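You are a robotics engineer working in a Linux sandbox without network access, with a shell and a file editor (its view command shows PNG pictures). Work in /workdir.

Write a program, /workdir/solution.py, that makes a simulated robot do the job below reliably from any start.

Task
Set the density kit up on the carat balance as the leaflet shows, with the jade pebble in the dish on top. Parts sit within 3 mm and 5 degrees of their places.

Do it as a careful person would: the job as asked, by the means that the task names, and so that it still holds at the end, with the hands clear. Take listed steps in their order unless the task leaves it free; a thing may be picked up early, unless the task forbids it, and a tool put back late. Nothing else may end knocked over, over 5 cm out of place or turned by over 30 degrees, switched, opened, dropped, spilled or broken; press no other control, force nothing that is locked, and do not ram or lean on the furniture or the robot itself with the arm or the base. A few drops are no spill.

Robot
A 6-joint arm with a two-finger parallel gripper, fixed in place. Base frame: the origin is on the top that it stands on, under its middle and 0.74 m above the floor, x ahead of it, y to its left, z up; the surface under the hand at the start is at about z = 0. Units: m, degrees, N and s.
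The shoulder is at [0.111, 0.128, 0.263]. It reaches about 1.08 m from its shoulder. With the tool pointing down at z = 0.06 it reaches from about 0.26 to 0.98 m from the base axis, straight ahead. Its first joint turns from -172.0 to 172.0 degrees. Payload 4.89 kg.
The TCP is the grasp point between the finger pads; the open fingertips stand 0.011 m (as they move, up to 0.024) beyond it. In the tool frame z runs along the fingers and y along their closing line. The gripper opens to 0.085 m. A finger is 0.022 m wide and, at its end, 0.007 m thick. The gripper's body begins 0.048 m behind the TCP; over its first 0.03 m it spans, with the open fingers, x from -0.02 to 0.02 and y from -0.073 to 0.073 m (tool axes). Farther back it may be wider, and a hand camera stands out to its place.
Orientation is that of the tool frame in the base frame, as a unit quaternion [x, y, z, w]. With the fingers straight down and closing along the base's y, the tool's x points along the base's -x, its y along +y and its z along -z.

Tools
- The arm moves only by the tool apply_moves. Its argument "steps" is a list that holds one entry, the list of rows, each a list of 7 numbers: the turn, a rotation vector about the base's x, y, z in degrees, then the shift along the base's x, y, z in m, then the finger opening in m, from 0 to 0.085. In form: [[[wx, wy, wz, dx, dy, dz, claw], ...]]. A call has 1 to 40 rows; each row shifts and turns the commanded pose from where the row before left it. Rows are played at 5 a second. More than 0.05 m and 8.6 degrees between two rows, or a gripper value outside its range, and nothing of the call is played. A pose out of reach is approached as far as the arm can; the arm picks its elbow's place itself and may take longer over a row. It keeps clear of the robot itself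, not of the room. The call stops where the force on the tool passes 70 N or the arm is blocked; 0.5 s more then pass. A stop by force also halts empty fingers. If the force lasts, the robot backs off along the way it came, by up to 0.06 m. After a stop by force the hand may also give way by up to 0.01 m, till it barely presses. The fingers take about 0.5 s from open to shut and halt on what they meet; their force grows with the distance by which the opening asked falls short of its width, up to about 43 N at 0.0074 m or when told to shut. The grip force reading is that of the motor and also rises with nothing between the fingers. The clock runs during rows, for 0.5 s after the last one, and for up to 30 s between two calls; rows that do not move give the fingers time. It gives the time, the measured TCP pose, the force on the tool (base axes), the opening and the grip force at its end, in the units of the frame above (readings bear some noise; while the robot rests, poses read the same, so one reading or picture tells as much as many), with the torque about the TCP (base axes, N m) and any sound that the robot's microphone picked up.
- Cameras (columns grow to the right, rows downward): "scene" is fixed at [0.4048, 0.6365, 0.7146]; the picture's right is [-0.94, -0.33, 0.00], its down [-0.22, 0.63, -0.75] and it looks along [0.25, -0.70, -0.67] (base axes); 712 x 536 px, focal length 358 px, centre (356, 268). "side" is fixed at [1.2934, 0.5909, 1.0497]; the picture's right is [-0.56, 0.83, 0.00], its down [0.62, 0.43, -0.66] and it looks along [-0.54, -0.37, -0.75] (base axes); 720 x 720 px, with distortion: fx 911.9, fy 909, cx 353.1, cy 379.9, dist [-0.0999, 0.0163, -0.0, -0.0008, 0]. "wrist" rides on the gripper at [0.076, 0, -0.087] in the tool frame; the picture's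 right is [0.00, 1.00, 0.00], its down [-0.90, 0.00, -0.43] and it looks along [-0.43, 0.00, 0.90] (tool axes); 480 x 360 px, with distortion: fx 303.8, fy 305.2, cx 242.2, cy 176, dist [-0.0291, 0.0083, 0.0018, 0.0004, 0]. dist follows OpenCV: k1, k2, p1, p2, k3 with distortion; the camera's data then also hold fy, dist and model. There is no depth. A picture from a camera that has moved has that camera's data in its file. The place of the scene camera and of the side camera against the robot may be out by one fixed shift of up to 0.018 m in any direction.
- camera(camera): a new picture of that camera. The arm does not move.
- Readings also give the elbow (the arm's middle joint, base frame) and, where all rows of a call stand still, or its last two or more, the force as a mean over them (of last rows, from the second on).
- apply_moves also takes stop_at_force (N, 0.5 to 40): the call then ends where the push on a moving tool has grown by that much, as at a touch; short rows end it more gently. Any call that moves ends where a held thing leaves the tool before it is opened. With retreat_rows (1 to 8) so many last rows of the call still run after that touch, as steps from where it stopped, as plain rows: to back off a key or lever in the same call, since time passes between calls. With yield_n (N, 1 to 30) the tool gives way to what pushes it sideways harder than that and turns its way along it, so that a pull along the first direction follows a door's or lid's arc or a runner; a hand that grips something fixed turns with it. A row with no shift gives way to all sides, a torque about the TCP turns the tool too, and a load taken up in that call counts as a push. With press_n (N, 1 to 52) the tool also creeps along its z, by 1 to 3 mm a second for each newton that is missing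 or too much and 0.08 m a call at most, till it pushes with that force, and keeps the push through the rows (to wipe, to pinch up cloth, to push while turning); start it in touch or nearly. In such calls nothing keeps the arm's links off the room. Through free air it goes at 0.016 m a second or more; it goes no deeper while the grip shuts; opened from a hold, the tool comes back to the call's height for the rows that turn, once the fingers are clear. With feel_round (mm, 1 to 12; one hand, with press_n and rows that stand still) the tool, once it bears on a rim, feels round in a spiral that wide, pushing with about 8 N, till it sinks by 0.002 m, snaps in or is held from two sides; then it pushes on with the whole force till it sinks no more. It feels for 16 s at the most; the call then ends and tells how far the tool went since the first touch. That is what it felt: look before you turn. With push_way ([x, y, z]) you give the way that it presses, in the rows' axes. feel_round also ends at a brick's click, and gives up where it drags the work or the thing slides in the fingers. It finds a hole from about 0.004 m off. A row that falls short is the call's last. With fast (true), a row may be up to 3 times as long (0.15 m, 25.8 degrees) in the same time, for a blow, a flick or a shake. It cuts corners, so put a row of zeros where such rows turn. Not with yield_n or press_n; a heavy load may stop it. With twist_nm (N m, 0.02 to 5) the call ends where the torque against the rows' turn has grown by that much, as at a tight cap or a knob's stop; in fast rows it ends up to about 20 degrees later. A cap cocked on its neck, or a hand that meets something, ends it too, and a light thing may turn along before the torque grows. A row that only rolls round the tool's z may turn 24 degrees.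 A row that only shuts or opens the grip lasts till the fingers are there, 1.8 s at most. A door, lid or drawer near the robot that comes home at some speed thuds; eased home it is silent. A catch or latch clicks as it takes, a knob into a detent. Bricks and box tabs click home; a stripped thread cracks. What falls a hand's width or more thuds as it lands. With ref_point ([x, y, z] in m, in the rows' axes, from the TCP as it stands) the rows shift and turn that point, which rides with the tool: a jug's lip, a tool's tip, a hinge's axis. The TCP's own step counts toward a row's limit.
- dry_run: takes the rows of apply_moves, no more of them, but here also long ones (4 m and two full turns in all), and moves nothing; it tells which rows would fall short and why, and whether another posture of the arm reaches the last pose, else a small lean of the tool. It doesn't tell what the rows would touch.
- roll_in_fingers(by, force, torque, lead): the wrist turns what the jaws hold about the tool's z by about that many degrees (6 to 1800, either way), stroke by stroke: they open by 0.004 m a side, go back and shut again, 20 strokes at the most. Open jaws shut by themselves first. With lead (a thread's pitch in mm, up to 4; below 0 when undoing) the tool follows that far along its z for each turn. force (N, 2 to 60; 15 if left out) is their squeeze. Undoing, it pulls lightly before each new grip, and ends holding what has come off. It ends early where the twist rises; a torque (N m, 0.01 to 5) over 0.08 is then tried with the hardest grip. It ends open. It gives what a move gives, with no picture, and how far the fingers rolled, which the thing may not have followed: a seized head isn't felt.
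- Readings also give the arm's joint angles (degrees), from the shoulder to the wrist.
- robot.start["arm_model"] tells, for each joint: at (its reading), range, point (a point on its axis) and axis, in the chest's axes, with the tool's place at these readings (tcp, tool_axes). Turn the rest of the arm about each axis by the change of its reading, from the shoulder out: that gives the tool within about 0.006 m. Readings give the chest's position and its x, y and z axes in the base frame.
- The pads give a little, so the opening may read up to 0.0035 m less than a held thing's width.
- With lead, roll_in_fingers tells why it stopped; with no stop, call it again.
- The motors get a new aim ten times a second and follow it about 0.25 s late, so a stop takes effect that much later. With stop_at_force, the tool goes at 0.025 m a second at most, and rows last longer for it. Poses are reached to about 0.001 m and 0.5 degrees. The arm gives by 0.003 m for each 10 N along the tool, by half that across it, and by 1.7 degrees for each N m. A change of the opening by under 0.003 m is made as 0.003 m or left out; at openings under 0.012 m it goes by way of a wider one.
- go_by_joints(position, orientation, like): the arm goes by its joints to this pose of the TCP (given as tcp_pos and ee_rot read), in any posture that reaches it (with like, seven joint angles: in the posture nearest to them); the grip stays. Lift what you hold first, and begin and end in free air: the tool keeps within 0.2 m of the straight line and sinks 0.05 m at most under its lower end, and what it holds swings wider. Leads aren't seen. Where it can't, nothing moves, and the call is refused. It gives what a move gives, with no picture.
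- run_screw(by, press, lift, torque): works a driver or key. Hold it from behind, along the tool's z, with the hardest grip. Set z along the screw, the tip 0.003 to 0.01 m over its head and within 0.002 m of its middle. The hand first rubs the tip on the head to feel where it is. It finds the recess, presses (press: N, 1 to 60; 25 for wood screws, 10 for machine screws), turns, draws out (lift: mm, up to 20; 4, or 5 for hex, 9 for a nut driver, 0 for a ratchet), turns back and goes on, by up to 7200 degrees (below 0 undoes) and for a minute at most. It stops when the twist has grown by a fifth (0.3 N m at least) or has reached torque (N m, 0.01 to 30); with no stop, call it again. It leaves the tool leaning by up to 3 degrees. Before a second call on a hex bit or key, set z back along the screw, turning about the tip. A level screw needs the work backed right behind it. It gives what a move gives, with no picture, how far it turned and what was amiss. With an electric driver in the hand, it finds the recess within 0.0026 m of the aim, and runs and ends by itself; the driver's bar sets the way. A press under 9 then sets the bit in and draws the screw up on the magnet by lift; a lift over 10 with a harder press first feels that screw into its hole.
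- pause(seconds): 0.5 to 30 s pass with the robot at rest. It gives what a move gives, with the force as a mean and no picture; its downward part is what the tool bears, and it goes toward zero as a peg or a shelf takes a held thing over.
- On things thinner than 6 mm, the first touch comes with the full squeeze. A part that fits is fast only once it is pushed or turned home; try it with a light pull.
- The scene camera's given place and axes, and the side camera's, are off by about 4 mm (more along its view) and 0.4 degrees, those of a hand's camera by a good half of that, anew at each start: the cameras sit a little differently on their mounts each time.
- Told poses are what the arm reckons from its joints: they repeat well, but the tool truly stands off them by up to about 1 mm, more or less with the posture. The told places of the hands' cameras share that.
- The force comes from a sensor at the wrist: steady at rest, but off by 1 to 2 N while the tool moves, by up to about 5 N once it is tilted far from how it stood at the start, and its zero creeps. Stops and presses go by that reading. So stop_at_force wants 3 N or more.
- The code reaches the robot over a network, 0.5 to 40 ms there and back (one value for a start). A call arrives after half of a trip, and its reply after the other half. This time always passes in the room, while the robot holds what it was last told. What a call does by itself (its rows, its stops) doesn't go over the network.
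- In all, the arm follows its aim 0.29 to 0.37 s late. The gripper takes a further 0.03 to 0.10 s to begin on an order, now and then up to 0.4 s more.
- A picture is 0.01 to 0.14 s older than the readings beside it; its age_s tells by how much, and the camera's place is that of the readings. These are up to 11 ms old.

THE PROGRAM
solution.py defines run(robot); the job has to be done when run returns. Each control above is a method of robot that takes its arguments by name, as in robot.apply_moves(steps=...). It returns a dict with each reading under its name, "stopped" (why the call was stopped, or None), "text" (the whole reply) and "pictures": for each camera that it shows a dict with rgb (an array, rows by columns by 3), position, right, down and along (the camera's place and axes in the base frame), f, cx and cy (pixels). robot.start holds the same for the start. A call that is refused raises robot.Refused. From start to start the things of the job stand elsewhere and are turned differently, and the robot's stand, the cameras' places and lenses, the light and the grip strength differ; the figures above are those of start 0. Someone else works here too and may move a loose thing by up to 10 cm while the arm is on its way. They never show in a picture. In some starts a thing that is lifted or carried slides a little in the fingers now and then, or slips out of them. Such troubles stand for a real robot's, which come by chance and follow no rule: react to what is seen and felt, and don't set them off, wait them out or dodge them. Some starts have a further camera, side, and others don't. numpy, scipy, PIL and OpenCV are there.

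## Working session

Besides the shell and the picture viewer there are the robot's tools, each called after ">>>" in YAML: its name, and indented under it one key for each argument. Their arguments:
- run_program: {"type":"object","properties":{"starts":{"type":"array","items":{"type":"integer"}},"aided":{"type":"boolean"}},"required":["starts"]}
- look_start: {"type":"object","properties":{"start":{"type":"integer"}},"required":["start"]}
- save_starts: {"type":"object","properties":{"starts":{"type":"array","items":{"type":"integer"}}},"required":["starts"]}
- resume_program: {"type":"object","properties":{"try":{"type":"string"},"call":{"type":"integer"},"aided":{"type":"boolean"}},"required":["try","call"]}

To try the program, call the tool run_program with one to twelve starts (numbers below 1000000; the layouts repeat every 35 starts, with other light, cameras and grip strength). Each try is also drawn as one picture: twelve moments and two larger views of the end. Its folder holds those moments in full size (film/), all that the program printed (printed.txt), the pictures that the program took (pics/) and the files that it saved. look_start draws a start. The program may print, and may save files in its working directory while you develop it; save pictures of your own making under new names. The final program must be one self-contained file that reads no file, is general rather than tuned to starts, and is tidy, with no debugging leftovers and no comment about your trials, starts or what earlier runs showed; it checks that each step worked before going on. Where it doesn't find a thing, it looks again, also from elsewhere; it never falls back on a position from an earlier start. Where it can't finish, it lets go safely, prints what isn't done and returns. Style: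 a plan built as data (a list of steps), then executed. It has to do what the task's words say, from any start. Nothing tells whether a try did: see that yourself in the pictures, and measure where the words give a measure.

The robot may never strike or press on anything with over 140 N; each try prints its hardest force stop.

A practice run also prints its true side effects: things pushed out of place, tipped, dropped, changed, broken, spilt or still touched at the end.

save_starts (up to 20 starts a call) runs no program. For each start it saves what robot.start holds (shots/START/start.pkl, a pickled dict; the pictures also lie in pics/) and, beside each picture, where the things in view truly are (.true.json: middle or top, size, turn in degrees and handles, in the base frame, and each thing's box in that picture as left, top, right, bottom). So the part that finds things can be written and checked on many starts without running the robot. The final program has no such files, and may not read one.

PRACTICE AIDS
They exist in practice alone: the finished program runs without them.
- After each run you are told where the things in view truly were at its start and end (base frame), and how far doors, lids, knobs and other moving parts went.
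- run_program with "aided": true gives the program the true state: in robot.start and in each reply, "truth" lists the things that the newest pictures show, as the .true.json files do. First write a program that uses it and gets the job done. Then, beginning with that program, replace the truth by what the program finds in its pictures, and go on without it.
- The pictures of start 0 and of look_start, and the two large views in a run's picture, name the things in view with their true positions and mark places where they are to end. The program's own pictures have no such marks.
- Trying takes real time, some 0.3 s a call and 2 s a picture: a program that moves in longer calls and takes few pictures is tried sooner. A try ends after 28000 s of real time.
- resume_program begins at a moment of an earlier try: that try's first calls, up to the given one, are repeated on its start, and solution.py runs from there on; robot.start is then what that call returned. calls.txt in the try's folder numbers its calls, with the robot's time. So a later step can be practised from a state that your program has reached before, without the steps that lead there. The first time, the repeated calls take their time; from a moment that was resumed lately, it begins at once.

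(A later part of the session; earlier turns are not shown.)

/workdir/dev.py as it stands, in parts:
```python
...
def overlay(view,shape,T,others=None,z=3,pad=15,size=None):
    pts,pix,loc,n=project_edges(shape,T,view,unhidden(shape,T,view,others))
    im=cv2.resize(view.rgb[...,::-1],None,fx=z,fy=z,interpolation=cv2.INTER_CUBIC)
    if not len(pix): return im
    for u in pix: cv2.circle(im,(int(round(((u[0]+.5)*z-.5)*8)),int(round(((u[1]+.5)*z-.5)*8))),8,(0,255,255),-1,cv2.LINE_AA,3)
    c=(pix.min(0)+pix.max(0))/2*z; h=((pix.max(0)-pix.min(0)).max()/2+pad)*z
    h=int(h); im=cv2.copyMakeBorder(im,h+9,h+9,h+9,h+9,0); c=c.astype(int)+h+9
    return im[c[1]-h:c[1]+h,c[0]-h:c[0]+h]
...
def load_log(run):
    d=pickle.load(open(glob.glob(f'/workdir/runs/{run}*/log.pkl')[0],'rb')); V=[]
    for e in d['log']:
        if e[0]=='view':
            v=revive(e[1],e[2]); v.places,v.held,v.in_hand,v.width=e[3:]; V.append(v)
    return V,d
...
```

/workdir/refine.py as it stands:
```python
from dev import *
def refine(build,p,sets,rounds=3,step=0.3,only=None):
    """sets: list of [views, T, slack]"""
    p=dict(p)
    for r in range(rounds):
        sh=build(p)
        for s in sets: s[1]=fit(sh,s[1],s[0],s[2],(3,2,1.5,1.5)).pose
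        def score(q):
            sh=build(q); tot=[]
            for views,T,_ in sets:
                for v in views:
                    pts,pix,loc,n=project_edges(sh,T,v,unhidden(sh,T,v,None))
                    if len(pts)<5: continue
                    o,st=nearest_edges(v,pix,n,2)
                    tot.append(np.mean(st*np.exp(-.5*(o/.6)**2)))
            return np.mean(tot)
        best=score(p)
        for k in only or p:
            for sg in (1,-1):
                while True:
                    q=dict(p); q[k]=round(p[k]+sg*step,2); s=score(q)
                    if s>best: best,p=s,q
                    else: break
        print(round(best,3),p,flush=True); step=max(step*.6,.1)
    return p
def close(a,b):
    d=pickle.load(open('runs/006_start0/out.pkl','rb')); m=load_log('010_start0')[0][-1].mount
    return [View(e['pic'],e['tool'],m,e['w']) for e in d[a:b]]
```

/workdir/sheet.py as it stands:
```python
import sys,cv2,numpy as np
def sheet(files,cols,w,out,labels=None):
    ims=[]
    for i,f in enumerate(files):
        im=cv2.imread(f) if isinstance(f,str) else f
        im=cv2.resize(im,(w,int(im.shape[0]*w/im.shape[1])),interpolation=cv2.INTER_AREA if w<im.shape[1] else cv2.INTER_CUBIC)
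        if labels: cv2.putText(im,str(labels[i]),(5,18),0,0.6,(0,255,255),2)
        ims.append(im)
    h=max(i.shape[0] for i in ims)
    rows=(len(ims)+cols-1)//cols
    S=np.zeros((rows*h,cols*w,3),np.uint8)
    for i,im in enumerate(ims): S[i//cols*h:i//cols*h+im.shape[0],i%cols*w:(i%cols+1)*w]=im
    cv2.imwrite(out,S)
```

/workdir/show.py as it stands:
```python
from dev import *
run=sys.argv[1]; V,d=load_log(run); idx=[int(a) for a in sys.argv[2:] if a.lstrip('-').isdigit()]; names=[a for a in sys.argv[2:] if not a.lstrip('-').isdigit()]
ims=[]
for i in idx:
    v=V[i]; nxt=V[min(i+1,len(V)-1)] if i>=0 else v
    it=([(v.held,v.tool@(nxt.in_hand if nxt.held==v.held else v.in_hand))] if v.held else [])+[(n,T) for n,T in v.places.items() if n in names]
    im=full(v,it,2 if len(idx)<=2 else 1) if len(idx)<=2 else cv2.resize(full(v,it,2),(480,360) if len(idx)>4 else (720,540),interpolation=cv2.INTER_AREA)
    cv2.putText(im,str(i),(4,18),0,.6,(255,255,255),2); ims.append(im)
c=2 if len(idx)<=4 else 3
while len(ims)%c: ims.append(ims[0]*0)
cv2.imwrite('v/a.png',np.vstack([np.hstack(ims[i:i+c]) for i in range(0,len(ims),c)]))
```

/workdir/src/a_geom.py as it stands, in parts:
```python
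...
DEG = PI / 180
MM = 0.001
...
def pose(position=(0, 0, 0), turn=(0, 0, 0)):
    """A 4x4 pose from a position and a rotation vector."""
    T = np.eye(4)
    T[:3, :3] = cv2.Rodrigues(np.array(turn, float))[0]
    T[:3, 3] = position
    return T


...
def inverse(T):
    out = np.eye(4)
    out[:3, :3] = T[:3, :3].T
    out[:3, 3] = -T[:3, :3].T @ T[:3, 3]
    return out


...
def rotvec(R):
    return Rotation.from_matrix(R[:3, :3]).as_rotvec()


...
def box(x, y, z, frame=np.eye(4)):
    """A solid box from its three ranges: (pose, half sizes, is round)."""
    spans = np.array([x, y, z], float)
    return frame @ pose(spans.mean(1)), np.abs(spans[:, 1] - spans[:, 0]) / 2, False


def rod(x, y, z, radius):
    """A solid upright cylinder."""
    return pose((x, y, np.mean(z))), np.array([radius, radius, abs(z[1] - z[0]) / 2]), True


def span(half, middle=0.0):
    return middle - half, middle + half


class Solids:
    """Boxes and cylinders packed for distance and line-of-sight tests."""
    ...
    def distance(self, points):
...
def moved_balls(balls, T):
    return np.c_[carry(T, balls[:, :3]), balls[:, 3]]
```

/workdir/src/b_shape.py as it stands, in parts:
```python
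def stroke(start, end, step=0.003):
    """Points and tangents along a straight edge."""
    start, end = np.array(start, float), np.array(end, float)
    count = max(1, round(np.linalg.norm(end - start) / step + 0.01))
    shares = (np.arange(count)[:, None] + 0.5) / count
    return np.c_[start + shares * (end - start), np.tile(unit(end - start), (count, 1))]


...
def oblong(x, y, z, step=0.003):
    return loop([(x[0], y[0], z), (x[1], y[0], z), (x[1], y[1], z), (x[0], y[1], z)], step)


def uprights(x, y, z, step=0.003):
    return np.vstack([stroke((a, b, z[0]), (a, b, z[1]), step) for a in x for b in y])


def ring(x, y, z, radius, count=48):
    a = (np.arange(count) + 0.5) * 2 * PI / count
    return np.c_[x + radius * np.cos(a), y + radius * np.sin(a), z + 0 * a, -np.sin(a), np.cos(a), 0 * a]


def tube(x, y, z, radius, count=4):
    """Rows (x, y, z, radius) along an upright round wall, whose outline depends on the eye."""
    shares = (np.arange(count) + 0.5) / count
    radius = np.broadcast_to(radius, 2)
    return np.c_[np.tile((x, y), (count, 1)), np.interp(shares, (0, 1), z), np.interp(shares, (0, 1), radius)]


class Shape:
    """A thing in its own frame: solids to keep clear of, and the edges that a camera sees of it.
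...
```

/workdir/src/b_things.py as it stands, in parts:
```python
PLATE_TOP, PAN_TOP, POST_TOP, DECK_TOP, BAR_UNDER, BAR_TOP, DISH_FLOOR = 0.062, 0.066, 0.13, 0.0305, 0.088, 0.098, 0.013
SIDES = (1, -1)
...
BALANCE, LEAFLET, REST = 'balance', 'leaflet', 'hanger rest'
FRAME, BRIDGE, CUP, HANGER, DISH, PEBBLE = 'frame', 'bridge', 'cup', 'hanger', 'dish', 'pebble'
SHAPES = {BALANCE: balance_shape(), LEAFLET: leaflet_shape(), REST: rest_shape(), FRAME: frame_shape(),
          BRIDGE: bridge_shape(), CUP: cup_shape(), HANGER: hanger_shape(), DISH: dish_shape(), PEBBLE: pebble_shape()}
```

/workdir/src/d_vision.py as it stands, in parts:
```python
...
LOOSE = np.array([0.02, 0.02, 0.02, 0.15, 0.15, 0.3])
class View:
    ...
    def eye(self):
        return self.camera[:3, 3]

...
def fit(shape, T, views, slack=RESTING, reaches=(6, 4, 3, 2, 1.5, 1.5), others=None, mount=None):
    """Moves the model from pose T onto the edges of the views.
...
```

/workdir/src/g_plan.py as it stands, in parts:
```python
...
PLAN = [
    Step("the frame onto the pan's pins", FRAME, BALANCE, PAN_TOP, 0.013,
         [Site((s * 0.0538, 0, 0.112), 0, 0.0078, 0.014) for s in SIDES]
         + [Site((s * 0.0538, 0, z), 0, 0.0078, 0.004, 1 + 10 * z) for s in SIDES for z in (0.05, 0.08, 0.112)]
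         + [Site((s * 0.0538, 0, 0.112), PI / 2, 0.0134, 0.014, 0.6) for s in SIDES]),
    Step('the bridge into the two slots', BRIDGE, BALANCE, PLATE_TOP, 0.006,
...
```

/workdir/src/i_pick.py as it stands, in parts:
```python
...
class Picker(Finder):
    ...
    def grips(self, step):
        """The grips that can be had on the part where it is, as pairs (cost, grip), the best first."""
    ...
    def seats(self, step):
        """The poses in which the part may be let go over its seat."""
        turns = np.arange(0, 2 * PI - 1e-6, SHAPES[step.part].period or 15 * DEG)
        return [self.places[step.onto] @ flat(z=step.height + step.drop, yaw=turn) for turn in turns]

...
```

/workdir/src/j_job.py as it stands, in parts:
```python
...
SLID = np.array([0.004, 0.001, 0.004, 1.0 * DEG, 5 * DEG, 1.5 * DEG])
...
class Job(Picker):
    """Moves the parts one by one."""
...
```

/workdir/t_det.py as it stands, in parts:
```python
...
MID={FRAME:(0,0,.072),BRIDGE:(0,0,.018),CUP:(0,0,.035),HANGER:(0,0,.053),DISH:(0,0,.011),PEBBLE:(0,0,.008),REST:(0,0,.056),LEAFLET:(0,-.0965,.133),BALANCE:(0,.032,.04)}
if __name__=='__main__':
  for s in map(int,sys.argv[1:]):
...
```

```bash
cd /workdir && grep -n "hanger" runs/014_start13/notes.txt | cut -c1-150 | head -120; ls runs/014_start13; grep -n "pebble" runs/014_start1/notes.txt | cut -c1-160
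```

```text
2:[8|19] seek hanger rest s0.89 n2.0 c1.0 [ 386.8 -216.1   -1.4] y172.3 t0.0
4:[8|19] seek hanger s0.83 n2.6 c1.0 [ 276.2 -191.2   15.2] y-100.9 t94.5
79:[62|170] locate hanger s0.79 n2.5 c1.0 d[-0.8 -1.3  0.6] r[-0.1 -0.3 -0.1]
80:[62|170] event hanger at [-0. 19. 51.] w0.0055 o0.032 lean 15 cost 1.0 regrasp 93.94462990739864
81:[63|173] hover hanger s0.79 n0.7 c0.9 d[-0.   0.4  0.1] r[0.1 0.7 0.1]
82:[64|175] hover hanger s0.62 n0.6 c0.9 d[-0.2 -0.1  0.3] r[-0.2  0.3 -0.1]
83:[64|180] gripped hanger w0.008 claw0.0000 f29.8 F[0.4, 0.6, 0.4]
84:[65|183] in hand hanger s0.42 n0.3 c0.1 d[ 4.8 -0.7  0. ] r[ 0.  -0.  -0.5]
85:[65|183] in hand? hanger s0.61 n0.5 c0.1 d[ 5.6 -1.4 -2.8] r[ 0.2 -1.2 -0.4]
86:[65|183] event hanger slid
87:[66|185] in hand hanger s0.55 n0.5 c0.1 d[ 0.  -0.4 -0. ] r[ 0. -0. -0.]
88:[66|185] in hand? hanger s0.87 n0.5 c0.8 d[-10.1   1.6  -0. ] r[ 0.1 -0.1  0. ]
89:[66|185] event hanger slid
90:[67|187] in hand hanger s0.79 n0.5 c0.8 d[-0.9 -0.1 -0. ] r[-0.   0.   0.3]
91:[67|187] in hand? hanger s0.81 n0.5 c0.8 d[-0.5 -0.1 -1.1] r[ 0.4 -0.4  0.4]
92:[71|203] locate hanger s0.76 n2.9 c1.0 d[-0.1  0.3 -0.7] r[ 0.2 -0.5  0.3]
93:[71|203] event hanger at [ 0. 19. 54.] w0.0055 o0.032 lean 0 cost 1.0 regrasp 94.41165499754875
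94:[72|206] hover hanger s0.87 n0.6 c0.9 d[-0.1  0.   0. ] r[-0.1  0.   0.1]
95:[73|208] hover hanger s0.68 n0.3 c0.8 d[-0.1 -0.3  0. ] r[-0.2  0.1 -0. ]
96:[73|213] gripped hanger w0.008 claw0.0000 f29.8 F[0.0, 0.4, 0.6]
97:[73|215] trouble hanger 
98:[73|216] event hanger slipped [0.846 0.036 0.065]
100:[80|232] seek hanger s0.82 n2.7 c0.9 [866.1  59.8  16.1] y-40.5 t94.5
101:[84|240] locate hanger s0.75 n2.8 c1.0 d[-0.1 -0.3 -0.4] r[-0.3  0.1 -0. ]
102:[84|240] event hanger at [ 0. 19. 54.] w0.0055 o0.032 lean 0 cost 1.0 regrasp 94.2569664199375
103:[85|244] hover hanger s0.88 n0.6 c0.9 d[ 0.3 -0.1  0.1] r[-0. -0. -0.]
104:[86|246] hover hanger s0.69 n0.3 c0.8 d[ 0.2 -0.1  0. ] r[-0.1 -0.1  0. ]
105:[86|251] gripped hanger w0.008 claw0.0000 f29.5 F[0.3, 0.6, 0.1]
106:[87|254] in hand hanger s0.52 n0.1 c0.5 d[-0.2 -0.1  0. ] r[0.  0.  0.2]
107:[87|254] in hand? hanger s0.66 n0.1 c0.5 d[ 5.3 -0.5 15.6] r[0.  0.4 0.1]
108:[87|254] event hanger slid
109:[88|257] in hand hanger s0.66 n0.1 c0.5 d[0. 0. 0.] r[ 0. -0.  0.]
110:[88|257] in hand? hanger s0.65 n0.1 c0.5 d[ 0.   0.  -0.1] r[ 0. -0.  0.]
111:[89|259] in hand hanger s0.64 n0.1 c0.5 d[ 0. -0.  0.] r[0. 0. 0.]
112:[89|259] in hand? hanger s0.64 n0.1 c0.5 d[-0.  -0.   0.2] r[-0.   0.1  0. ]
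113:[93|274] locate hanger s0.73 n2.8 c1.0 d[ 9.6  3.4 -0.3] r[ 0.1 -0.1 -1.5]
114:[93|274] event hanger at [ 0. 18. 63.] w0.0055 o0.032 lean 45 cost 1.0 regrasp 0.0
115:[94|278] hover hanger s0.63 n0.2 c0.5 d[1.2 0.9 0.1] r[-0.2  0.2 -0.1]
116:[95|280] hover hanger s0.79 n0.8 c0.9 d[ 0.2 -0.2  0.4] r[ 0.  -0.2 -0.1]
117:[95|285] gripped hanger w0.008 claw0.0000 f30.4 F[-1.8, -1.8, 2.1]
118:[96|288] in hand hanger s0.54 n0.5 c0.9 d[-1.9  1.3  0. ] r[ 0.  -0.2  0. ]
119:[96|288] in hand? hanger s0.83 n0.5 c0.9 d[-0.8  0.2  4.3] r[-0.2  1.7 -0.1]
120:[96|288] event hanger slid
121:[97|290] in hand hanger s0.45 n0.5 c0.9 d[ 1.4 -0.2  0. ] r[ 0.1 -0.2  0. ]
122:[97|290] in hand? hanger s0.94 n0.5 c0.9 d[-3.3  0.  -3.5] r[-0.1 -4.2  0. ]
123:[97|290] event hanger slid
124:[98|292] in hand hanger s0.93 n0.5 c0.9 d[ 0.  0. -0.] r[-0.  0. -0.]
125:[98|292] in hand? hanger s0.93 n0.5 c0.9 d[0.1 0.  0.1] r[-0.   0.1 -0. ]
126:[100|302] locate hanger s0.16 n1.5 c0.0 d[ 5.1  3.  -0.1] r[-0.  -0.  -0.5]
127:[104|310] seek hanger s0.82 n2.7 c1.0 [901.2  94.9  16.1] y32.6 t94.5
128:[108|318] locate hanger s0.74 n2.8 c1.0 d[-0.4 -0.5 -1.6] r[-0.6 -0.5  0. ]
129:[108|318] event hanger at [ 0. 19. 54.] w0.0055 o0.032 lean 0 cost 1.0 regrasp 93.74270728621923
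130:[109|322] hover hanger s0.88 n0.6 c0.9 d[-0.1 -0.1  0. ] r[ 0.1 -0.   0.1]
131:[110|324] hover hanger s0.72 n0.3 c0.8 d[ 0.1 -0.6 -0. ] r[ 0.1 -0.1  0.2]
132:[110|329] gripped hanger w0.008 claw0.0000 f30.5 F[0.3, 0.8, 0.9]
133:[111|332] in hand hanger s0.44 n0.1 c0.5 d[-1.7 -0.1 -0. ] r[-0.  -0.  -0.1]
134:[111|332] in hand? hanger s0.66 n0.1 c0.5 d[ 4.3 -0.4 14.1] r[-0.   0.5 -0.2]
135:[111|332] event hanger slid
136:[112|335] in hand hanger s0.61 n0.1 c0.5 d[ 0. -0. -0.] r[0. 0. 0.]
137:[112|335] in hand? hanger s0.62 n0.1 c0.5 d[ 0.   0.  -0.3] r[-0. -0.  0.]
138:[113|337] in hand hanger s0.61 n0.1 c0.5 d[ 0. -0. -0.] r[ 0. -0.  0.]
139:[113|337] in hand? hanger s0.61 n0.1 c0.5 d[ 0.  -0.  -0.1] r[ 0. -0. -0.]
140:[117|353] locate hanger s0.48 n2.5 c0.3 d[-1.2  6.6 -0.1] r[ 0.9  0.7 -0.5]
141:[121|361] seek hanger s0.76 n2.8 c0.9 [866.5 145.6  16. ] y32.2 t94.5
142:[125|369] locate hanger s0.74 n2.8 c1.0 d[ 0.1 -0.2 -0.5] r[-0.4 -0.3 -0.1]
143:[125|369] event hanger at [ 0. 19. 54.] w0.0055 o0.032 lean 0 cost 1.0 regrasp 94.02718455794512
144:[126|373] hover hanger s0.87 n0.6 c0.9 d[-0.2 -0.1 -0. ] r[ 0.1 -0.   0.1]
145:[127|375] hover hanger s0.72 n0.3 c0.8 d[-0.4 -0.2  0. ] r[ 0.1 -0.1  0. ]
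146:[127|379] gripped hanger w0.008 claw0.0000 f30.0 F[0.4, 0.9, 0.7]
147:[128|382] in hand hanger s0.50 n0.2 c0.5 d[-1.5 -0.2 -0. ] r[-0.   0.  -0.2]
148:[128|382] in hand? hanger s0.60 n0.1 c0.5 d[ 4.1 -0.5 15. ] r[-0.   0.2 -0.4]
149:[128|382] event hanger slid
150:[129|385] in hand hanger s0.58 n0.1 c0.5 d[0. 0. 0.] r[0. 0. 0.]
151:[129|385] in hand? hanger s0.64 n0.1 c0.5 d[-10.3  -0.4  22.1] r[-0.  -8.9  0. ]
152:[130|387] in hand hanger s0.60 n0.1 c0.5 d[0. 0. 0.] r[0. 0. 0.]
153:[130|387] in hand? hanger s0.62 n0.1 c0.5 d[-0.2  0.1  1.6] r[0.  0.3 0.2]
154:[134|402] locate hanger s0.52 n2.6 c0.4 d[5.7 4.6 0.2] r[ 1.   0.4 -1.8]
155:[138|410] seek hanger s0.77 n2.8 c1.0 [844.2 174.1  16.2] y30.3 t94.5
156:[142|418] locate hanger s0.75 n2.9 c0.9 d[ 0.1 -0.3 -1.2] r[-0.5 -0.1 -0.2]
157:[142|418] event hanger at [-0. 17. 64.] w0.0055 o0.032 lean 45 cost 1.0 regrasp 0.0
158:[143|422] hover hanger s0.71 n0.4 c0.8 d[-1.   0.1  0.2] r[ 0.1 -0.   0.1]
159:[144|424] hover hanger s0.64 n0.4 c0.8 d[-0.8  0.2  0.1] r[0.4 0.1 0.1]
160:[144|429] gripped hanger w0.008 claw0.0000 f29.9 F[-0.2, -0.3, 3.5]
161:[145|432] in hand hanger s0.38 n0.4 c0.5 d[4.9 0.1 0. ] r[-0.   0.   0.3]
162:[145|432] in hand? hanger s0.45 n0.3 c0.5 d[ 1.5 -0.3  7.8] r[ 0.2  2.3 -1.2]
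163:[145|432] event hanger slid
164:[146|434] in hand hanger s0.43 n0.3 c0.5 d[ 2.3 -1.5  0. ] r[-0.   0.   0.5]
165:[146|434] in hand? hanger s0.56 n0.3 c0.5 d[ 3.4  0.2 -4.8] r[-0.3  5.4 -0.7]
166:[146|434] event hanger slid
167:[147|436] in hand hanger s0.51 n0.3 c0.5 d[-0.  -0.1 -0. ] r[-0.  -0.  -0.1]
168:[147|436] in hand? hanger s0.81 n0.2 c0.5 d[ 5.4  0.3 -2.9] r[-0.3 17.9  1.2]
169:[147|436] event hanger slid
170:[148|439] in hand hanger s0.75 n0.2 c0.5 d[-0. -0.  0.] r[-0.   0.   0.1]
171:[148|439] in hand? hanger s0.73 n0.2 c0.5 d[-0.  -0.   0.1] r[-0.   0.   0.1]
172:[149|441] in hand hanger s0.43 n0.2 c0.5 d[ 3.6 -0.   0. ] r[ 0.   0.  -0.1]
173:[149|441] in hand? hanger s0.58 n0.2 c0.5 d[-6.6 -0.  33.9] r[ -0.1 -13.7   0.8]
174:[149|441] event hanger slid
175:[150|444] in hand hanger s0.58 n0.2 c0.5 d[ 0.1 -0.2  0. ] r[-0.   0.   0.1]
176:[150|444] in hand? hanger s0.64 n0.2 c0.5 d[-2.5 -0.8 10.8] r[ 0.1 -1.  -0.4]
177:[151|446] in hand hanger s0.58 n0.2 c0.5 d[-0.3 -0.6 -0. ] r[-0.  -0.   0.2]
178:[151|446] in hand? hanger s0.64 n0.2 c0.5 d[-0.4 -1.2  1.1] r[-0.   1.   0.4]
179:[152|448] in hand hanger s0.61 n0.2 c0.5 d[-0.1 -0.1  0. ] r[ 0.   0.  -0.2]
180:[152|448] in hand? hanger s0.62 n0.2 c0.5 d[-0.1 -0.1  0.2] r[ 0.   0.4 -0.4]
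calls.txt
film
film.png
log.pkl
notes.txt
pics
printed.txt
solution.py
6:[8|18] seek pebble s1.00 n2.5 c1.0 [308.9 103.8   0.2] y-179.3 t0.0
113:[74|211] locate pebble s1.00 n1.0 c1.0 d[ 0.4  0.  -0.2] r[  0.    0.  -16.7]
114:[74|211] event pebble at [-2.  0. 28.] w0.024 o0.050 lean 15 cost 0.0 regrasp 0.0
115:[75|215] hover pebble s1.00 n0.5 c1.0 d[-0.4  0.1 -0. ] r[ 0.   0.  -0.5]
116:[76|217] hover pebble s1.00 n0.5 c1.0 d[-0.3  0.3 -0. ] r[ 0.   0.  -0.6]
117:[76|220] gripped pebble w0.0221 claw0.0120 f28.5 F[-0.6, -0.2, 0.2]
118:[81|239] locate pebble s1.00 n1.0 c1.0 d[-0.9  0.4  0.1] r[ 0.   0.  -0.8]
119:[81|239] chosen pebble at [ 0.  0. 28.] w0.024 o0.050 lean 0 cost 0.0
120:[82|243] hover pebble s1.00 n0.5 c1.0 d[-0.  -0.2  0. ] r[ 0.   0.  -1.4]
121:[83|245] hover pebble s1.00 n0.5 c1.0 d[0.1 0.1 0. ] r[ 0.   0.  -2.6]
122:[83|250] gripped pebble w0.0221 claw0.0120 f27.7 F[0.4, -0.2, -0.1]
125:[87|263] aligned pebble d[-0.  -0.2  2.2] r[-0.2  0.2  0.2] F[0.3, -0.15, 0.0] None
126:[87|264] lowered pebble d[-0.2 -0.2  1.1] r[-0.2  0.2  0.2] F[0.27, 0.04, -0.1] None
127:[91|275] seated pebble s1.00 n1.5 c1.0 [596.6 -67.2 219.5] y166.9 t0.0 [3.65 0.14 0.68]
133:[95|283] seated pebble s1.00 n2.0 c1.0 [596.2 -67.3 220.9] y170.4 t0.0 [3.84 1.42 0.06]
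```

View /workdir/v/a.png

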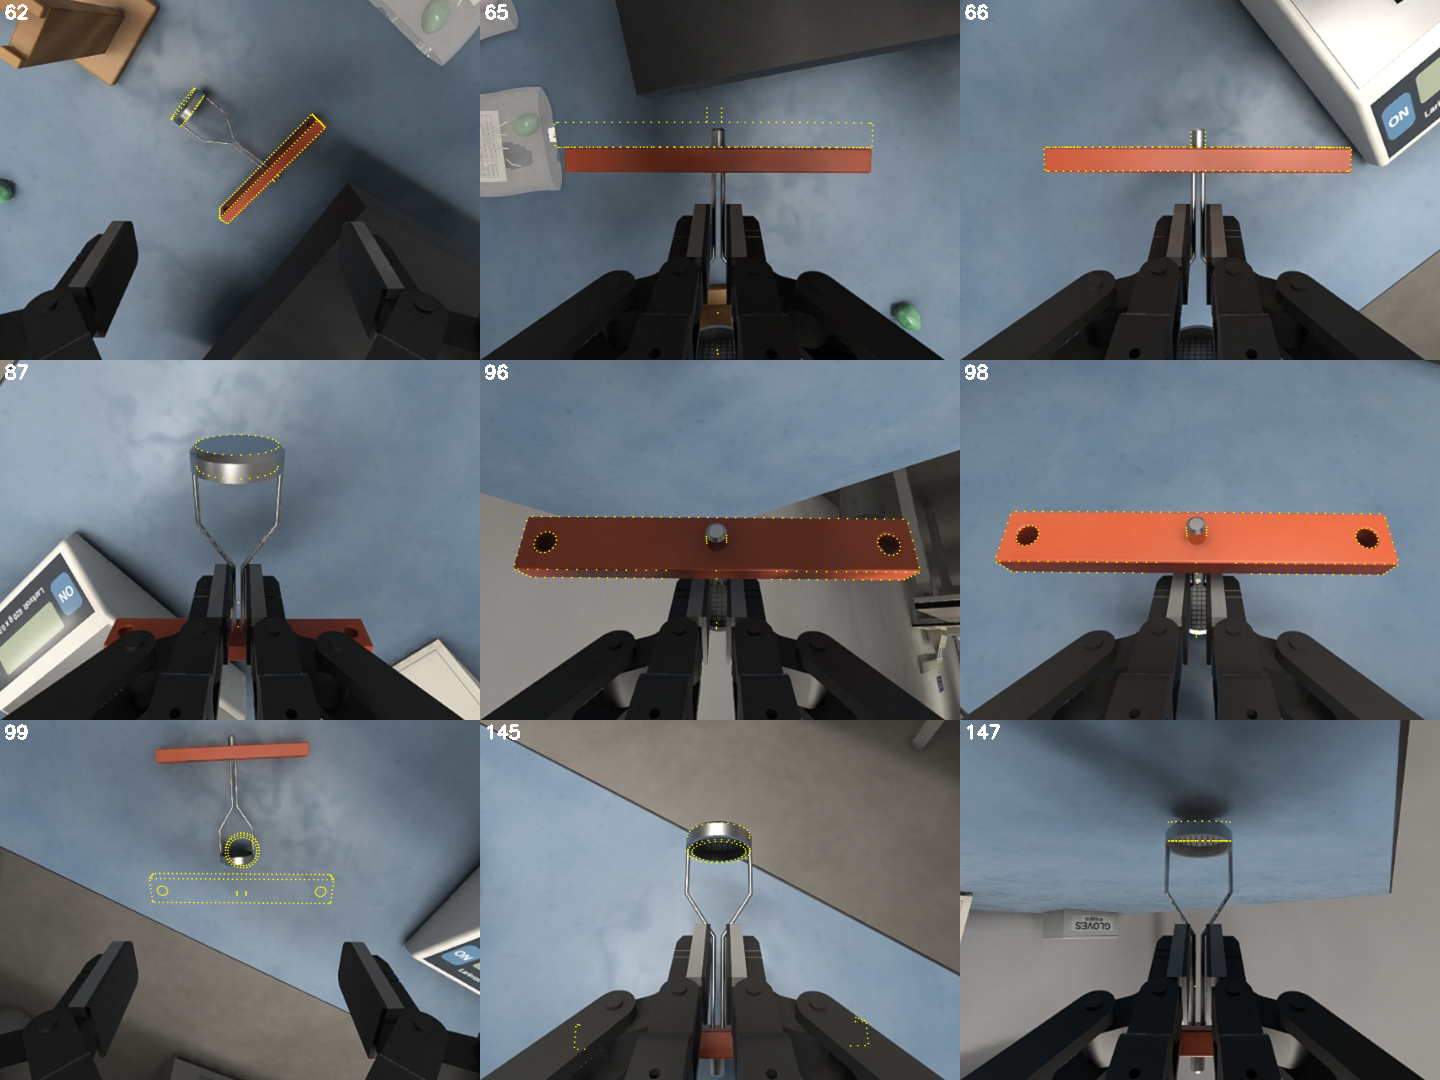

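```bash
cd /workdir && cp -r src old/src_b && cat > t_peb.py <<'E'
from dev import *
class Fake:
    def __init__(s,k): s.start=pickle.load(open(f'shots/{k}/start.pkl','rb'))
V,d=load_log('014_start1')
j=Job(Fake(1)); j.places=dict(V[75].places); j.bench=j.places[BALANCE]; j.seated=[s.part for s in PLAN[:5]]
step=PLAN[5]; T=j.places[PEBBLE]; g=j.grips(step); print(len(g))
solids=Solids(j.solids([PEBBLE]))
for cost,grip in g[:8]:
    t=j.seats(step)[0]; tool=t@grip.pose
    b=moved_balls(grip.hand,tool)
    print(round(cost,2),grip.opening,round(np.arccos(-tool[2,2])/DEG),(solids.distance(b[:,:3])-b[:,3]).min().round(4), T[2,3].round(4))
E
python3 t_peb.py; python3 - <<'E'
import cv2,numpy as np
ims=[cv2.imread(f'/workdir/shots/{s}/pics/000_scene.png') for s in (13,14,30,17)]
ims=[cv2.resize(i,(712,536)) for i in ims]
cv2.imwrite('/workdir/v/a.png',np.vstack([np.hstack(ims[:2]),np.hstack(ims[2:])]))
E
```

```text
166
0.36 0.05 16 0.001 0.0003
0.62 0.05 16 0.001 0.0003
0.62 0.05 16 0.001 0.0003
0.72 0.05 16 0.001 0.0003
0.76 0.036000000000000004 16 0.001 0.0003
0.86 0.05 16 0.001 0.0003
0.86 0.05 16 0.001 0.0003
0.9 0.05 16 0.001 0.0003
```

View /workdir/v/a.png

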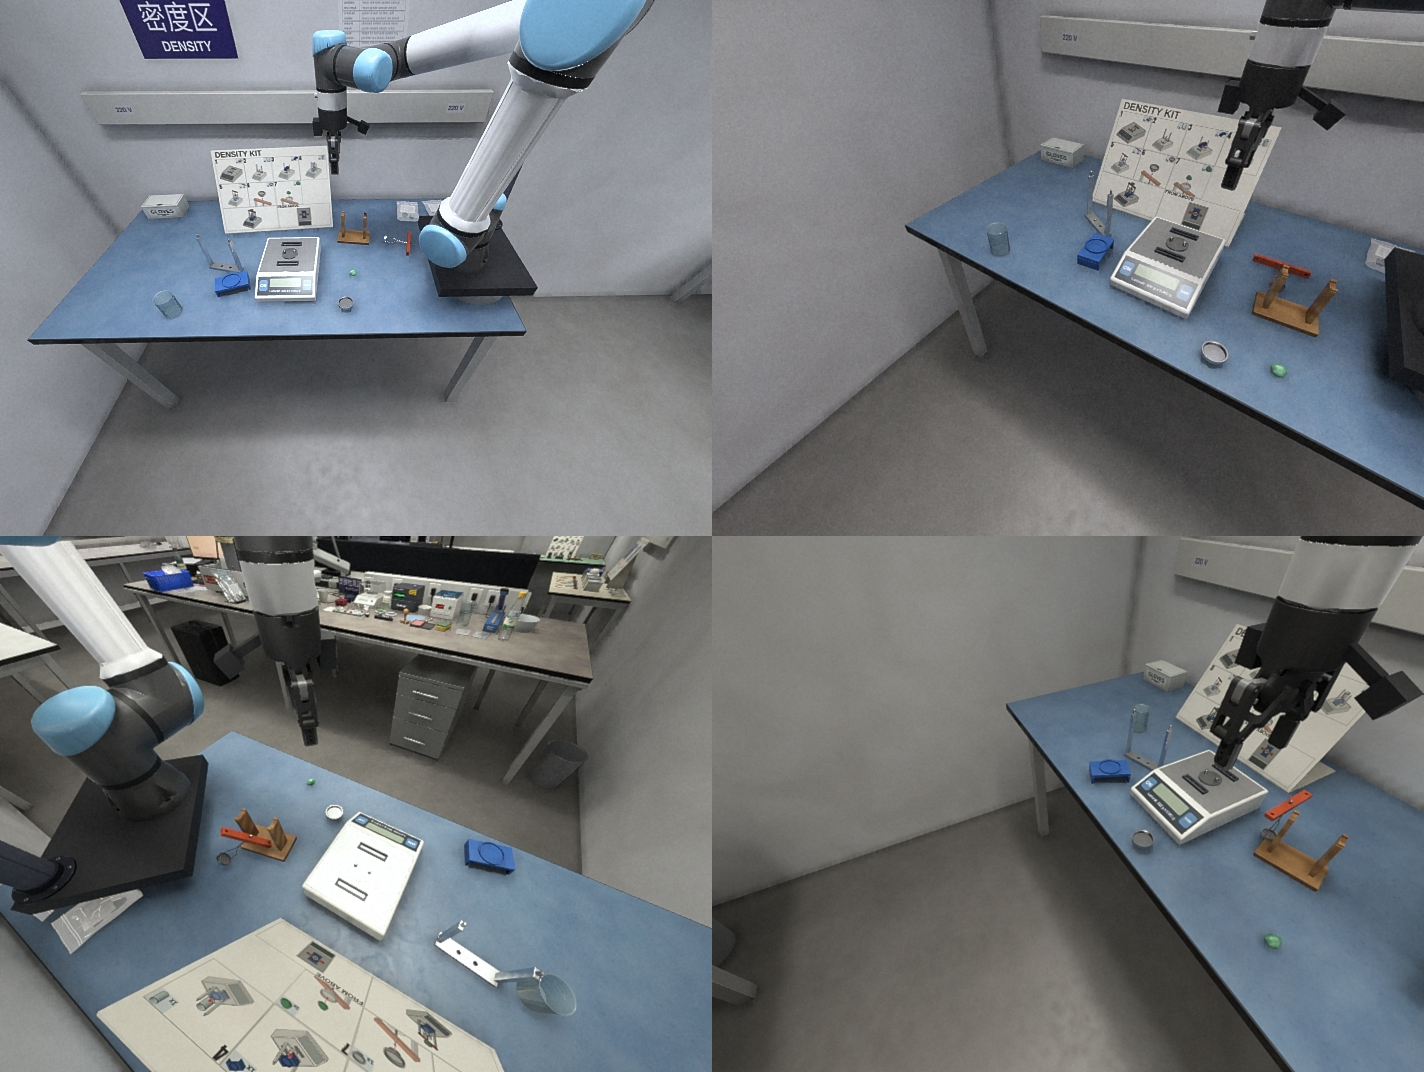

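```bash
cd /workdir && cat > t_wire.py <<'E'
from refine import *
def build(p):
    q={k:v*MM for k,v in p.items()}
    x, y = span(0.0616), span(0.0088)
    opaque = [box(x, y, (BAR_UNDER + 0.0003, BAR_TOP)), rod(0, 0, (BAR_TOP, 0.106), 0.003), rod(0, 0, (0, q['bh']), q['r0'])]
    edges = [oblong(x, y, BAR_UNDER + 0.0003), oblong(x, y, BAR_TOP - 0.0002), uprights(x, y, (BAR_UNDER, BAR_TOP), 0.002),
             ring(0, 0, q['bh'], q['r1'], 32), ring(0, 0, q['z0'], q['r0'], 32), ring(0, 0, q['bh'], q['ri'], 32), ring(0,0,q['zc'],q['r1'],32)]
    edges += [ring(s * 0.0538, 0, BAR_TOP - 0.0002, 0.0035, 16) for s in SIDES]
    tubes=[tube(0, 0, (BAR_TOP, 0.105), 0.003), tube(0,0,(q['zc'],q['bh']),q['r1'])]
    for s in SIDES:
        tubes+=[tube(s*q['wx'],0,(q['z1']+.002,BAR_UNDER),q['wr'],8),tube(s*q['bx'],0,(.009,q['z2']-.002),q['wr'],6)]
        edges+=[stroke((s*q['wx']+o,0,q['z1']),(s*q['bx']+o,0,q['z2'])) for o in span(q['wr']*1.3)]
    return Shape(opaque, edges, edges, tubes, opaque)
if __name__=='__main__':
    p=dict(bh=8.4,r0=14.5,z0=0,r1=16,zc=1.5,ri=13.7,wx=2.7,bx=15,wr=1,z1=45,z2=30)
    C=close(67,83); V,d=load_log('014_start13')
    T0=load_log('010_start0')[0][20].places[HANGER]
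    sets=[[C,fit(SHAPES[HANGER],T0,C).pose,LOOSE]]
    for a,b in ((59,63),(68,72),(81,85),(90,94),(105,109)):
        sets.append([V[a:b]+V[b:b+2],V[b+1].places[HANGER],LOOSE])
    p=refine(build,p,sets,3)
    sh=build(p)
    ims=[overlay(v,sh,s[1],z=4) for s in sets for v in s[0][-2:]][:8]
    ims=[cv2.resize(i,(400,400),interpolation=cv2.INTER_AREA) for i in ims]
    # in-hand basket views
    for i in (87,145,147,66):
        v=V[i]; T=v.tool@v.in_hand
        near=copy.copy(v); near.tool=np.eye(4)
        best=max((fit(sh,pose((x,0,z),(0,t*DEG,0))@v.in_hand,[near],SLID,(6,4,3,2,1.5,1.5)) for x in (-.006,0,.006) for z in (-.006,0,.006) for t in (-6,0,6)),key=lambda f:f.support*f.seen)
        print(i,best.support,best.seen,(best.pose-v.in_hand)[:3,3]*1000,rotvec(best.pose@inverse(v.in_hand))/DEG)
        ims.append(cv2.resize(overlay(v,sh,v.tool@best.pose,z=4),(400,400),interpolation=cv2.INTER_AREA))
    cv2.imwrite('v/a.png',np.vstack([np.hstack(ims[i:i+4]) for i in (0,4,8)]))
E
time python3 t_wire.py
```

```text
0.692 {'bh': 8.4, 'r0': 14.8, 'z0': 0.3, 'r1': 16, 'zc': 2.1, 'ri': 14.0, 'wx': 2.1, 'bx': 15.3, 'wr': 1, 'z1': 50.1, 'z2': 29.4}
0.702 {'bh': 8.4, 'r0': 15.16, 'z0': 0.3, 'r1': 16, 'zc': 2.28, 'ri': 13.82, 'wx': 2.1, 'bx': 15.3, 'wr': 0.82, 'z1': 50.28, 'z2': 29.58}
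0.705 {'bh': 8.29, 'r0': 15.27, 'z0': 0.52, 'r1': 16, 'zc': 2.28, 'ri': 13.93, 'wx': 2.1, 'bx': 15.19, 'wr': 0.82, 'z1': 50.39, 'z2': 29.69}
87 0.6894521697568803 0.2925 [ 7.86487365 -0.22838622 -0.17569332] [ 0.12278051 -0.23697462 -0.10029676]
145 0.6044926967223648 0.4825 [ 4.35927123 -0.23581393  0.19767499] [ 0.26337726 -1.08897224 -0.36902743]
147 0.5931372393818728 0.475 [ 1.1928024  -0.16687644 -2.58484158] [-0.26834517 -5.4833326   0.9894114 ]
66 0.819278759091852 0.4125 [ -6.29287638   1.45358357 -11.2649032 ] [-0.36031026 -7.28957673 -0.15178824]
real	0m10.736s
user	0m10.270s
sys	0m0.656s
```

View /workdir/v/a.png

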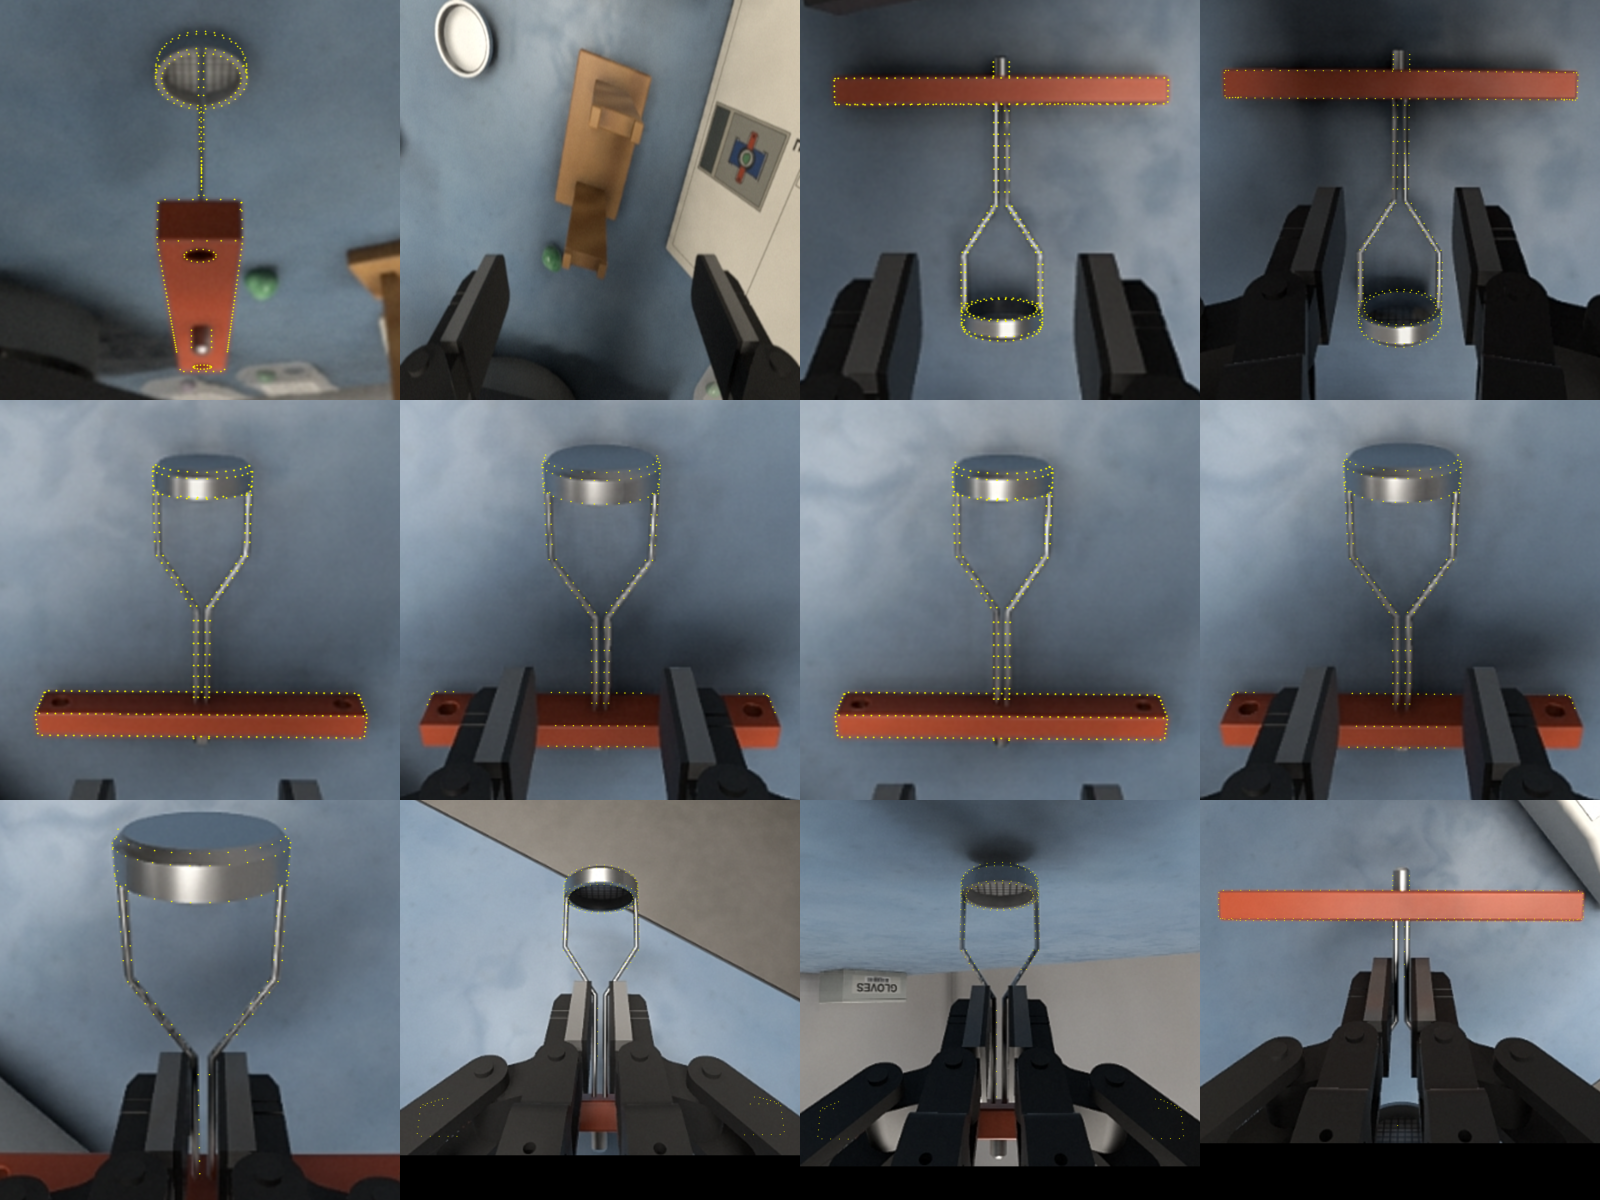

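```bash
cd /workdir && for s in 0 1 2; do echo "== $s"; grep -E "in hand|chosen|slid|slipped|not in" runs/014_start$s/notes.txt | awk '/in hand\? /{printf " ||%s\n", substr($0, index($0,$5)); next} /in hand /{printf "%s", $0; next} {print}' | sed 's/in hand //; s/  */ /g; s/\[ /[/g; s/ \]/]/g; s/ c1.0//g' | grep -B1 -E "slid|chosen" | grep -v "^--" | grep -v "event.*slid" | cut -c1-150; done
```

```text
== 0
[14|30] chosen frame at [-54. -0. 123.] w0.0078 o0.034 lean 0 cost 0.0
[17|44] event frame slipped [0.714 -0.043 0.119]
[23|57] chosen frame at [-54. -0. 123.] w0.0078 o0.034 lean 0 cost 0.0
[30|77] frame s0.83 n0.5 d[0.1 0.1 -0.] r[-0.1 -0. 0.] ||s0.83 n0.5 d[0.1 0.2 -0.1] r[-0.2 -0. 0.]
[35|91] chosen bridge at [0. 35. 35.] w0.0576 o0.084 lean 0 cost 0.0
[39|106] bridge s0.47 n0.4 c0.8 d[0.3 0.8 -0.] r[0. 0.2 -0.5] ||s0.64 n0.4 c0.7 d[0.8 0.2 1.5] r[-0.1 2.6 0.2]
[42|118] bridge s0.61 n0.4 c0.3 d[-0.2 0. 0.] r[0. -0.1 -0.1] ||s0.64 n0.4 c0.3 d[-1.3 -0. 0.4] r[0.1 -0.8 0.2]
[47|132] chosen cup at [-0. 0. 65.] w0.051 o0.077 lean 0 cost 0.0
[54|154] cup s0.79 n0.7 d[-0.1 -0. 0.] r[0. -0.1 0.] ||s0.82 n0.7 d[-0.4 -0. 0.2] r[0.1 -0.4 0.]
[59|168] chosen hanger at [0. 0. 109.] w0.0176 o0.044 lean 0 cost 0.0
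[62|180] hanger s0.71 n0.3 c0.6 d[0.4 -0. 0.] r[-0. 0.2 0.1] ||s0.84 n0.2 c0.6 d[2.8 0.1 -1.4] r[-0. 1.3 0.3]
[63|182] hanger s0.33 n0.3 c0.9 d[1.5 0.2 0.] r[0. -0. 0.3] ||s0.69 n0.3 c0.9 d[0.7 0.6 2.2] r[-0.3 -1.3 0.1]
[68|200] hanger s0.63 n0.3 c0.9 d[-0.2 0. 0.] r[-0. 0. 0.] ||s0.64 n0.3 c0.9 d[-0.4 0.1 0.2] r[-0. -0.1 0.]
[73|214] chosen dish at [-0. 0. 30.] w0.0458 o0.072 lean 0 cost 0.0
[77|229] dish s0.52 n0.4 d[-0.6 -0. -0.] r[-0. -0. -0.] ||s0.85 n0.4 d[-0.1 -0. -1.2] r[0. -0.3 -0.]
[80|237] dish s0.85 n0.4 d[0. -0. -0.] r[-0. -0. -0.] ||s0.84 n0.4 d[0.1 -0. -0.] r[-0. 0. -0.]
[92|278] chosen pebble at [0. 0. 28.] w0.024 o0.050 lean 0 cost 0.0
== 1
[14|30] chosen frame at [54. 0. 123.] w0.0078 o0.034 lean 0 cost 0.0
[18|44] frame s0.62 n0.5 d[1.9 0. 0.] r[0.1 0.1 -0.1] ||s0.84 n0.5 d[0.5 -0.2 4.8] r[0.4 0.1 -0.2]
[21|53] frame s0.87 n0.5 d[0. 0. 0.] r[-0. 0. -0.] ||s0.88 n0.5 d[-0. 0.1 0.2] r[-0. -0. -0.1]
[26|67] chosen bridge at [0. 35. 35.] w0.0576 o0.084 lean 0 cost 0.0
[29|80] bridge s0.62 n0.4 c0.9 d[0.1 0.2 -0.1] r[0. -0. -0.] ||s0.71 n0.4 c0.9 d[1.4 0.2 -0.8] r[0. 0.6 -0.1]
[33|91] bridge s0.70 n0.4 c0.8 d[-0.1 -0. 0.] r[-0. -0. -0.1] ||s0.71 n0.4 c0.8 d[-0.3 0. 0.2] r[-0.1 -0.1 -0.2]
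[38|105] chosen cup at [0. 0. 65.] w0.051 o0.077 lean 0 cost 0.0
[45|128] cup s0.77 n0.7 d[0. 0.3 0.] r[-0. -0.1 0.] ||s0.79 n0.7 d[-0.3 0.3 0.] r[-0.1 -0.4 -0.]
[50|142] chosen hanger at [0. 0. 109.] w0.0176 o0.044 lean 0 cost 0.0
[53|154] hanger s0.79 n0.3 c0.9 d[0.4 0.4 0.] r[0. 0.2 -0.1] ||s0.89 n0.3 c0.9 d[2.3 0.6 -1.] r[-0.1 1.1 -0.2]
[57|164] hanger s0.71 n0.3 c0.9 d[0.2 -0. -0.] r[0. -0.1 -0.] ||s0.73 n0.3 c0.9 d[-0.4 -0.1 0.1] r[0.1 -0.5 -0.]
[62|178] chosen dish at [0. -0. 30.] w0.0458 o0.072 lean 0 cost 0.0
[69|197] dish s0.84 n0.4 d[-0.1 0.1 -0.] r[0. -0.1 0.] ||s0.86 n0.4 d[0.1 0.1 -0.3] r[-0. -0.2 0.]
[81|239] chosen pebble at [0. 0. 28.] w0.024 o0.050 lean 0 cost 0.0
== 2
[14|30] chosen frame at [54. -0. 123.] w0.0078 o0.034 lean 0 cost 0.0
[16|42] event frame slipped [0.691 -0.011 0.135]
[22|55] chosen frame at [54. -0. 123.] w0.0078 o0.034 lean 0 cost 0.0
[29|74] frame s0.80 n0.5 d[0.1 -0.1 0.] r[0.2 -0.1 -0.1] ||s0.81 n0.5 d[0. -0.3 0.3] r[0.4 -0.2 -0.]
[34|88] chosen bridge at [-0. 35. 35.] w0.0576 o0.084 lean 0 cost 0.0
[39|103] bridge s0.43 n0.4 c0.9 d[1.5 0.1 0.] r[0. -0. -0.2] ||s0.72 n0.5 c0.9 d[1.9 0. 3.7] r[0.1 5.3 -0.3]
[41|109] bridge s0.65 n0.5 c0.9 d[-0. 0. 0.] r[-0. -0. -0.1] ||s0.62 n0.5 c0.9 d[-0.5 -0. 0.4] r[-0. -0.8 -0.1]
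[46|123] chosen cup at [0. 0. 65.] w0.051 o0.077 lean 0 cost 0.0
[50|136] cup s0.45 n0.7 d[0.3 -0. 0.] r[-0. -0. 0.] ||s0.60 n0.7 d[-0.5 0.1 -3.3] r[0. -1.8 -0.]
[51|138] cup s0.51 n0.7 d[-0.2 -0. -0.] r[0. 0. 0.] ||s0.81 n0.7 d[0.7 -0. -2.8] r[0.1 1.9 0.]
[53|143] cup s0.62 n0.7 d[0. -0. 0.] r[0. 0. -0.] ||s0.62 n0.7 d[-0. -0.1 0.] r[0.2 -0. -0.]
[58|157] chosen hanger at [23. 0. 108.] w0.0176 o0.044 lean 15 cost 0.4
[65|176] hanger s0.70 n0.3 c0.9 d[-0.2 -0.1 -0.] r[0. 0. -0.3] ||s0.78 n0.3 c0.9 d[1.7 -0. -0.3] r[-0. 1.5 -0.2]
[70|190] chosen dish at [-0. -0. 30.] w0.0458 o0.072 lean 0 cost 0.0
[77|213] dish s0.84 n0.4 d[-0.2 0.1 -0.] r[0. -0.1 0.] ||s0.85 n0.4 d[-0.4 0. 0.] r[0.1 -0.4 0.]
[96|282] chosen pebble at [0. 0. 28.] w0.024 o0.050 lean 0 cost 0.0
```

```bash
cd /workdir && python3 show.py 014_start2 49 50 51 52 53 39 && grep -E "^\[(4[89]|5[0-7])\|" runs/014_start2/notes.txt | sed 's/  */ /g' | cut -c1-140
```

```text
[48|128] hover cup s0.71 n1.1 c1.0 d[ 0.1 -0. -0. ] r[0. 0. 0.]
[48|131] gripped cup w0.0508 claw0.0480 f18.2 F[0.4, 0.1, 0.5]
[49|134] in hand cup s0.90 n0.7 c1.0 d[-0.2 0.1 -0. ] r[ 0. -0. -0.]
[49|134] in hand? cup s0.91 n0.7 c1.0 d[-0.1 0.1 -0.2] r[ 0.1 -0. -0. ]
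[50|136] in hand cup s0.45 n0.7 c1.0 d[ 0.3 -0. 0. ] r[-0. -0. 0.]
[50|136] in hand? cup s0.60 n0.7 c1.0 d[-0.5 0.1 -3.3] r[ 0. -1.8 -0. ]
[50|136] event cup slid
[50|136] target bridge s0.72 n0.6 c0.7 d[ 0. -0.6 -0. ] r[0. 0. 0.]
[51|138] in hand cup s0.51 n0.7 c1.0 d[-0.2 -0. -0. ] r[0. 0. 0.]
[51|138] in hand? cup s0.81 n0.7 c1.0 d[ 0.7 -0. -2.8] r[0.1 1.9 0. ]
[51|138] event cup slid
[52|140] in hand cup s0.66 n0.7 c1.0 d[-0. -0.1 0. ] r[ 0. 0. -0.]
[52|140] in hand? cup s0.67 n0.7 c1.0 d[-0.2 -0.2 0.1] r[ 0.2 -0.1 0. ]
[52|140] target bridge s0.68 n0.3 c0.8 d[-0.2 0.4 0. ] r[-0. -0. -0.]
[52|141] aligned cup d[-0.1 -0.2 7.7] r[ 0.2 -0.2 -0.2] F[0.47, 0.38, 0.23] None
[52|142] lowered cup d[ 0.3 -0.4 1.3] r[ 0.2 -0.2 -0.2] F[0.23, 0.61, -0.1] None
[53|143] in hand cup s0.62 n0.7 c1.0 d[ 0. -0. 0.] r[ 0. 0. -0.]
[53|143] in hand? cup s0.62 n0.7 c1.0 d[-0. -0.1 0. ] r[ 0.2 -0. -0. ]
[56|153] seated cup s0.75 n3.4 c1.0 [500.5 -66.1 92.8] y-15.0 t0.3 [0.47 0.86 0.54]
```

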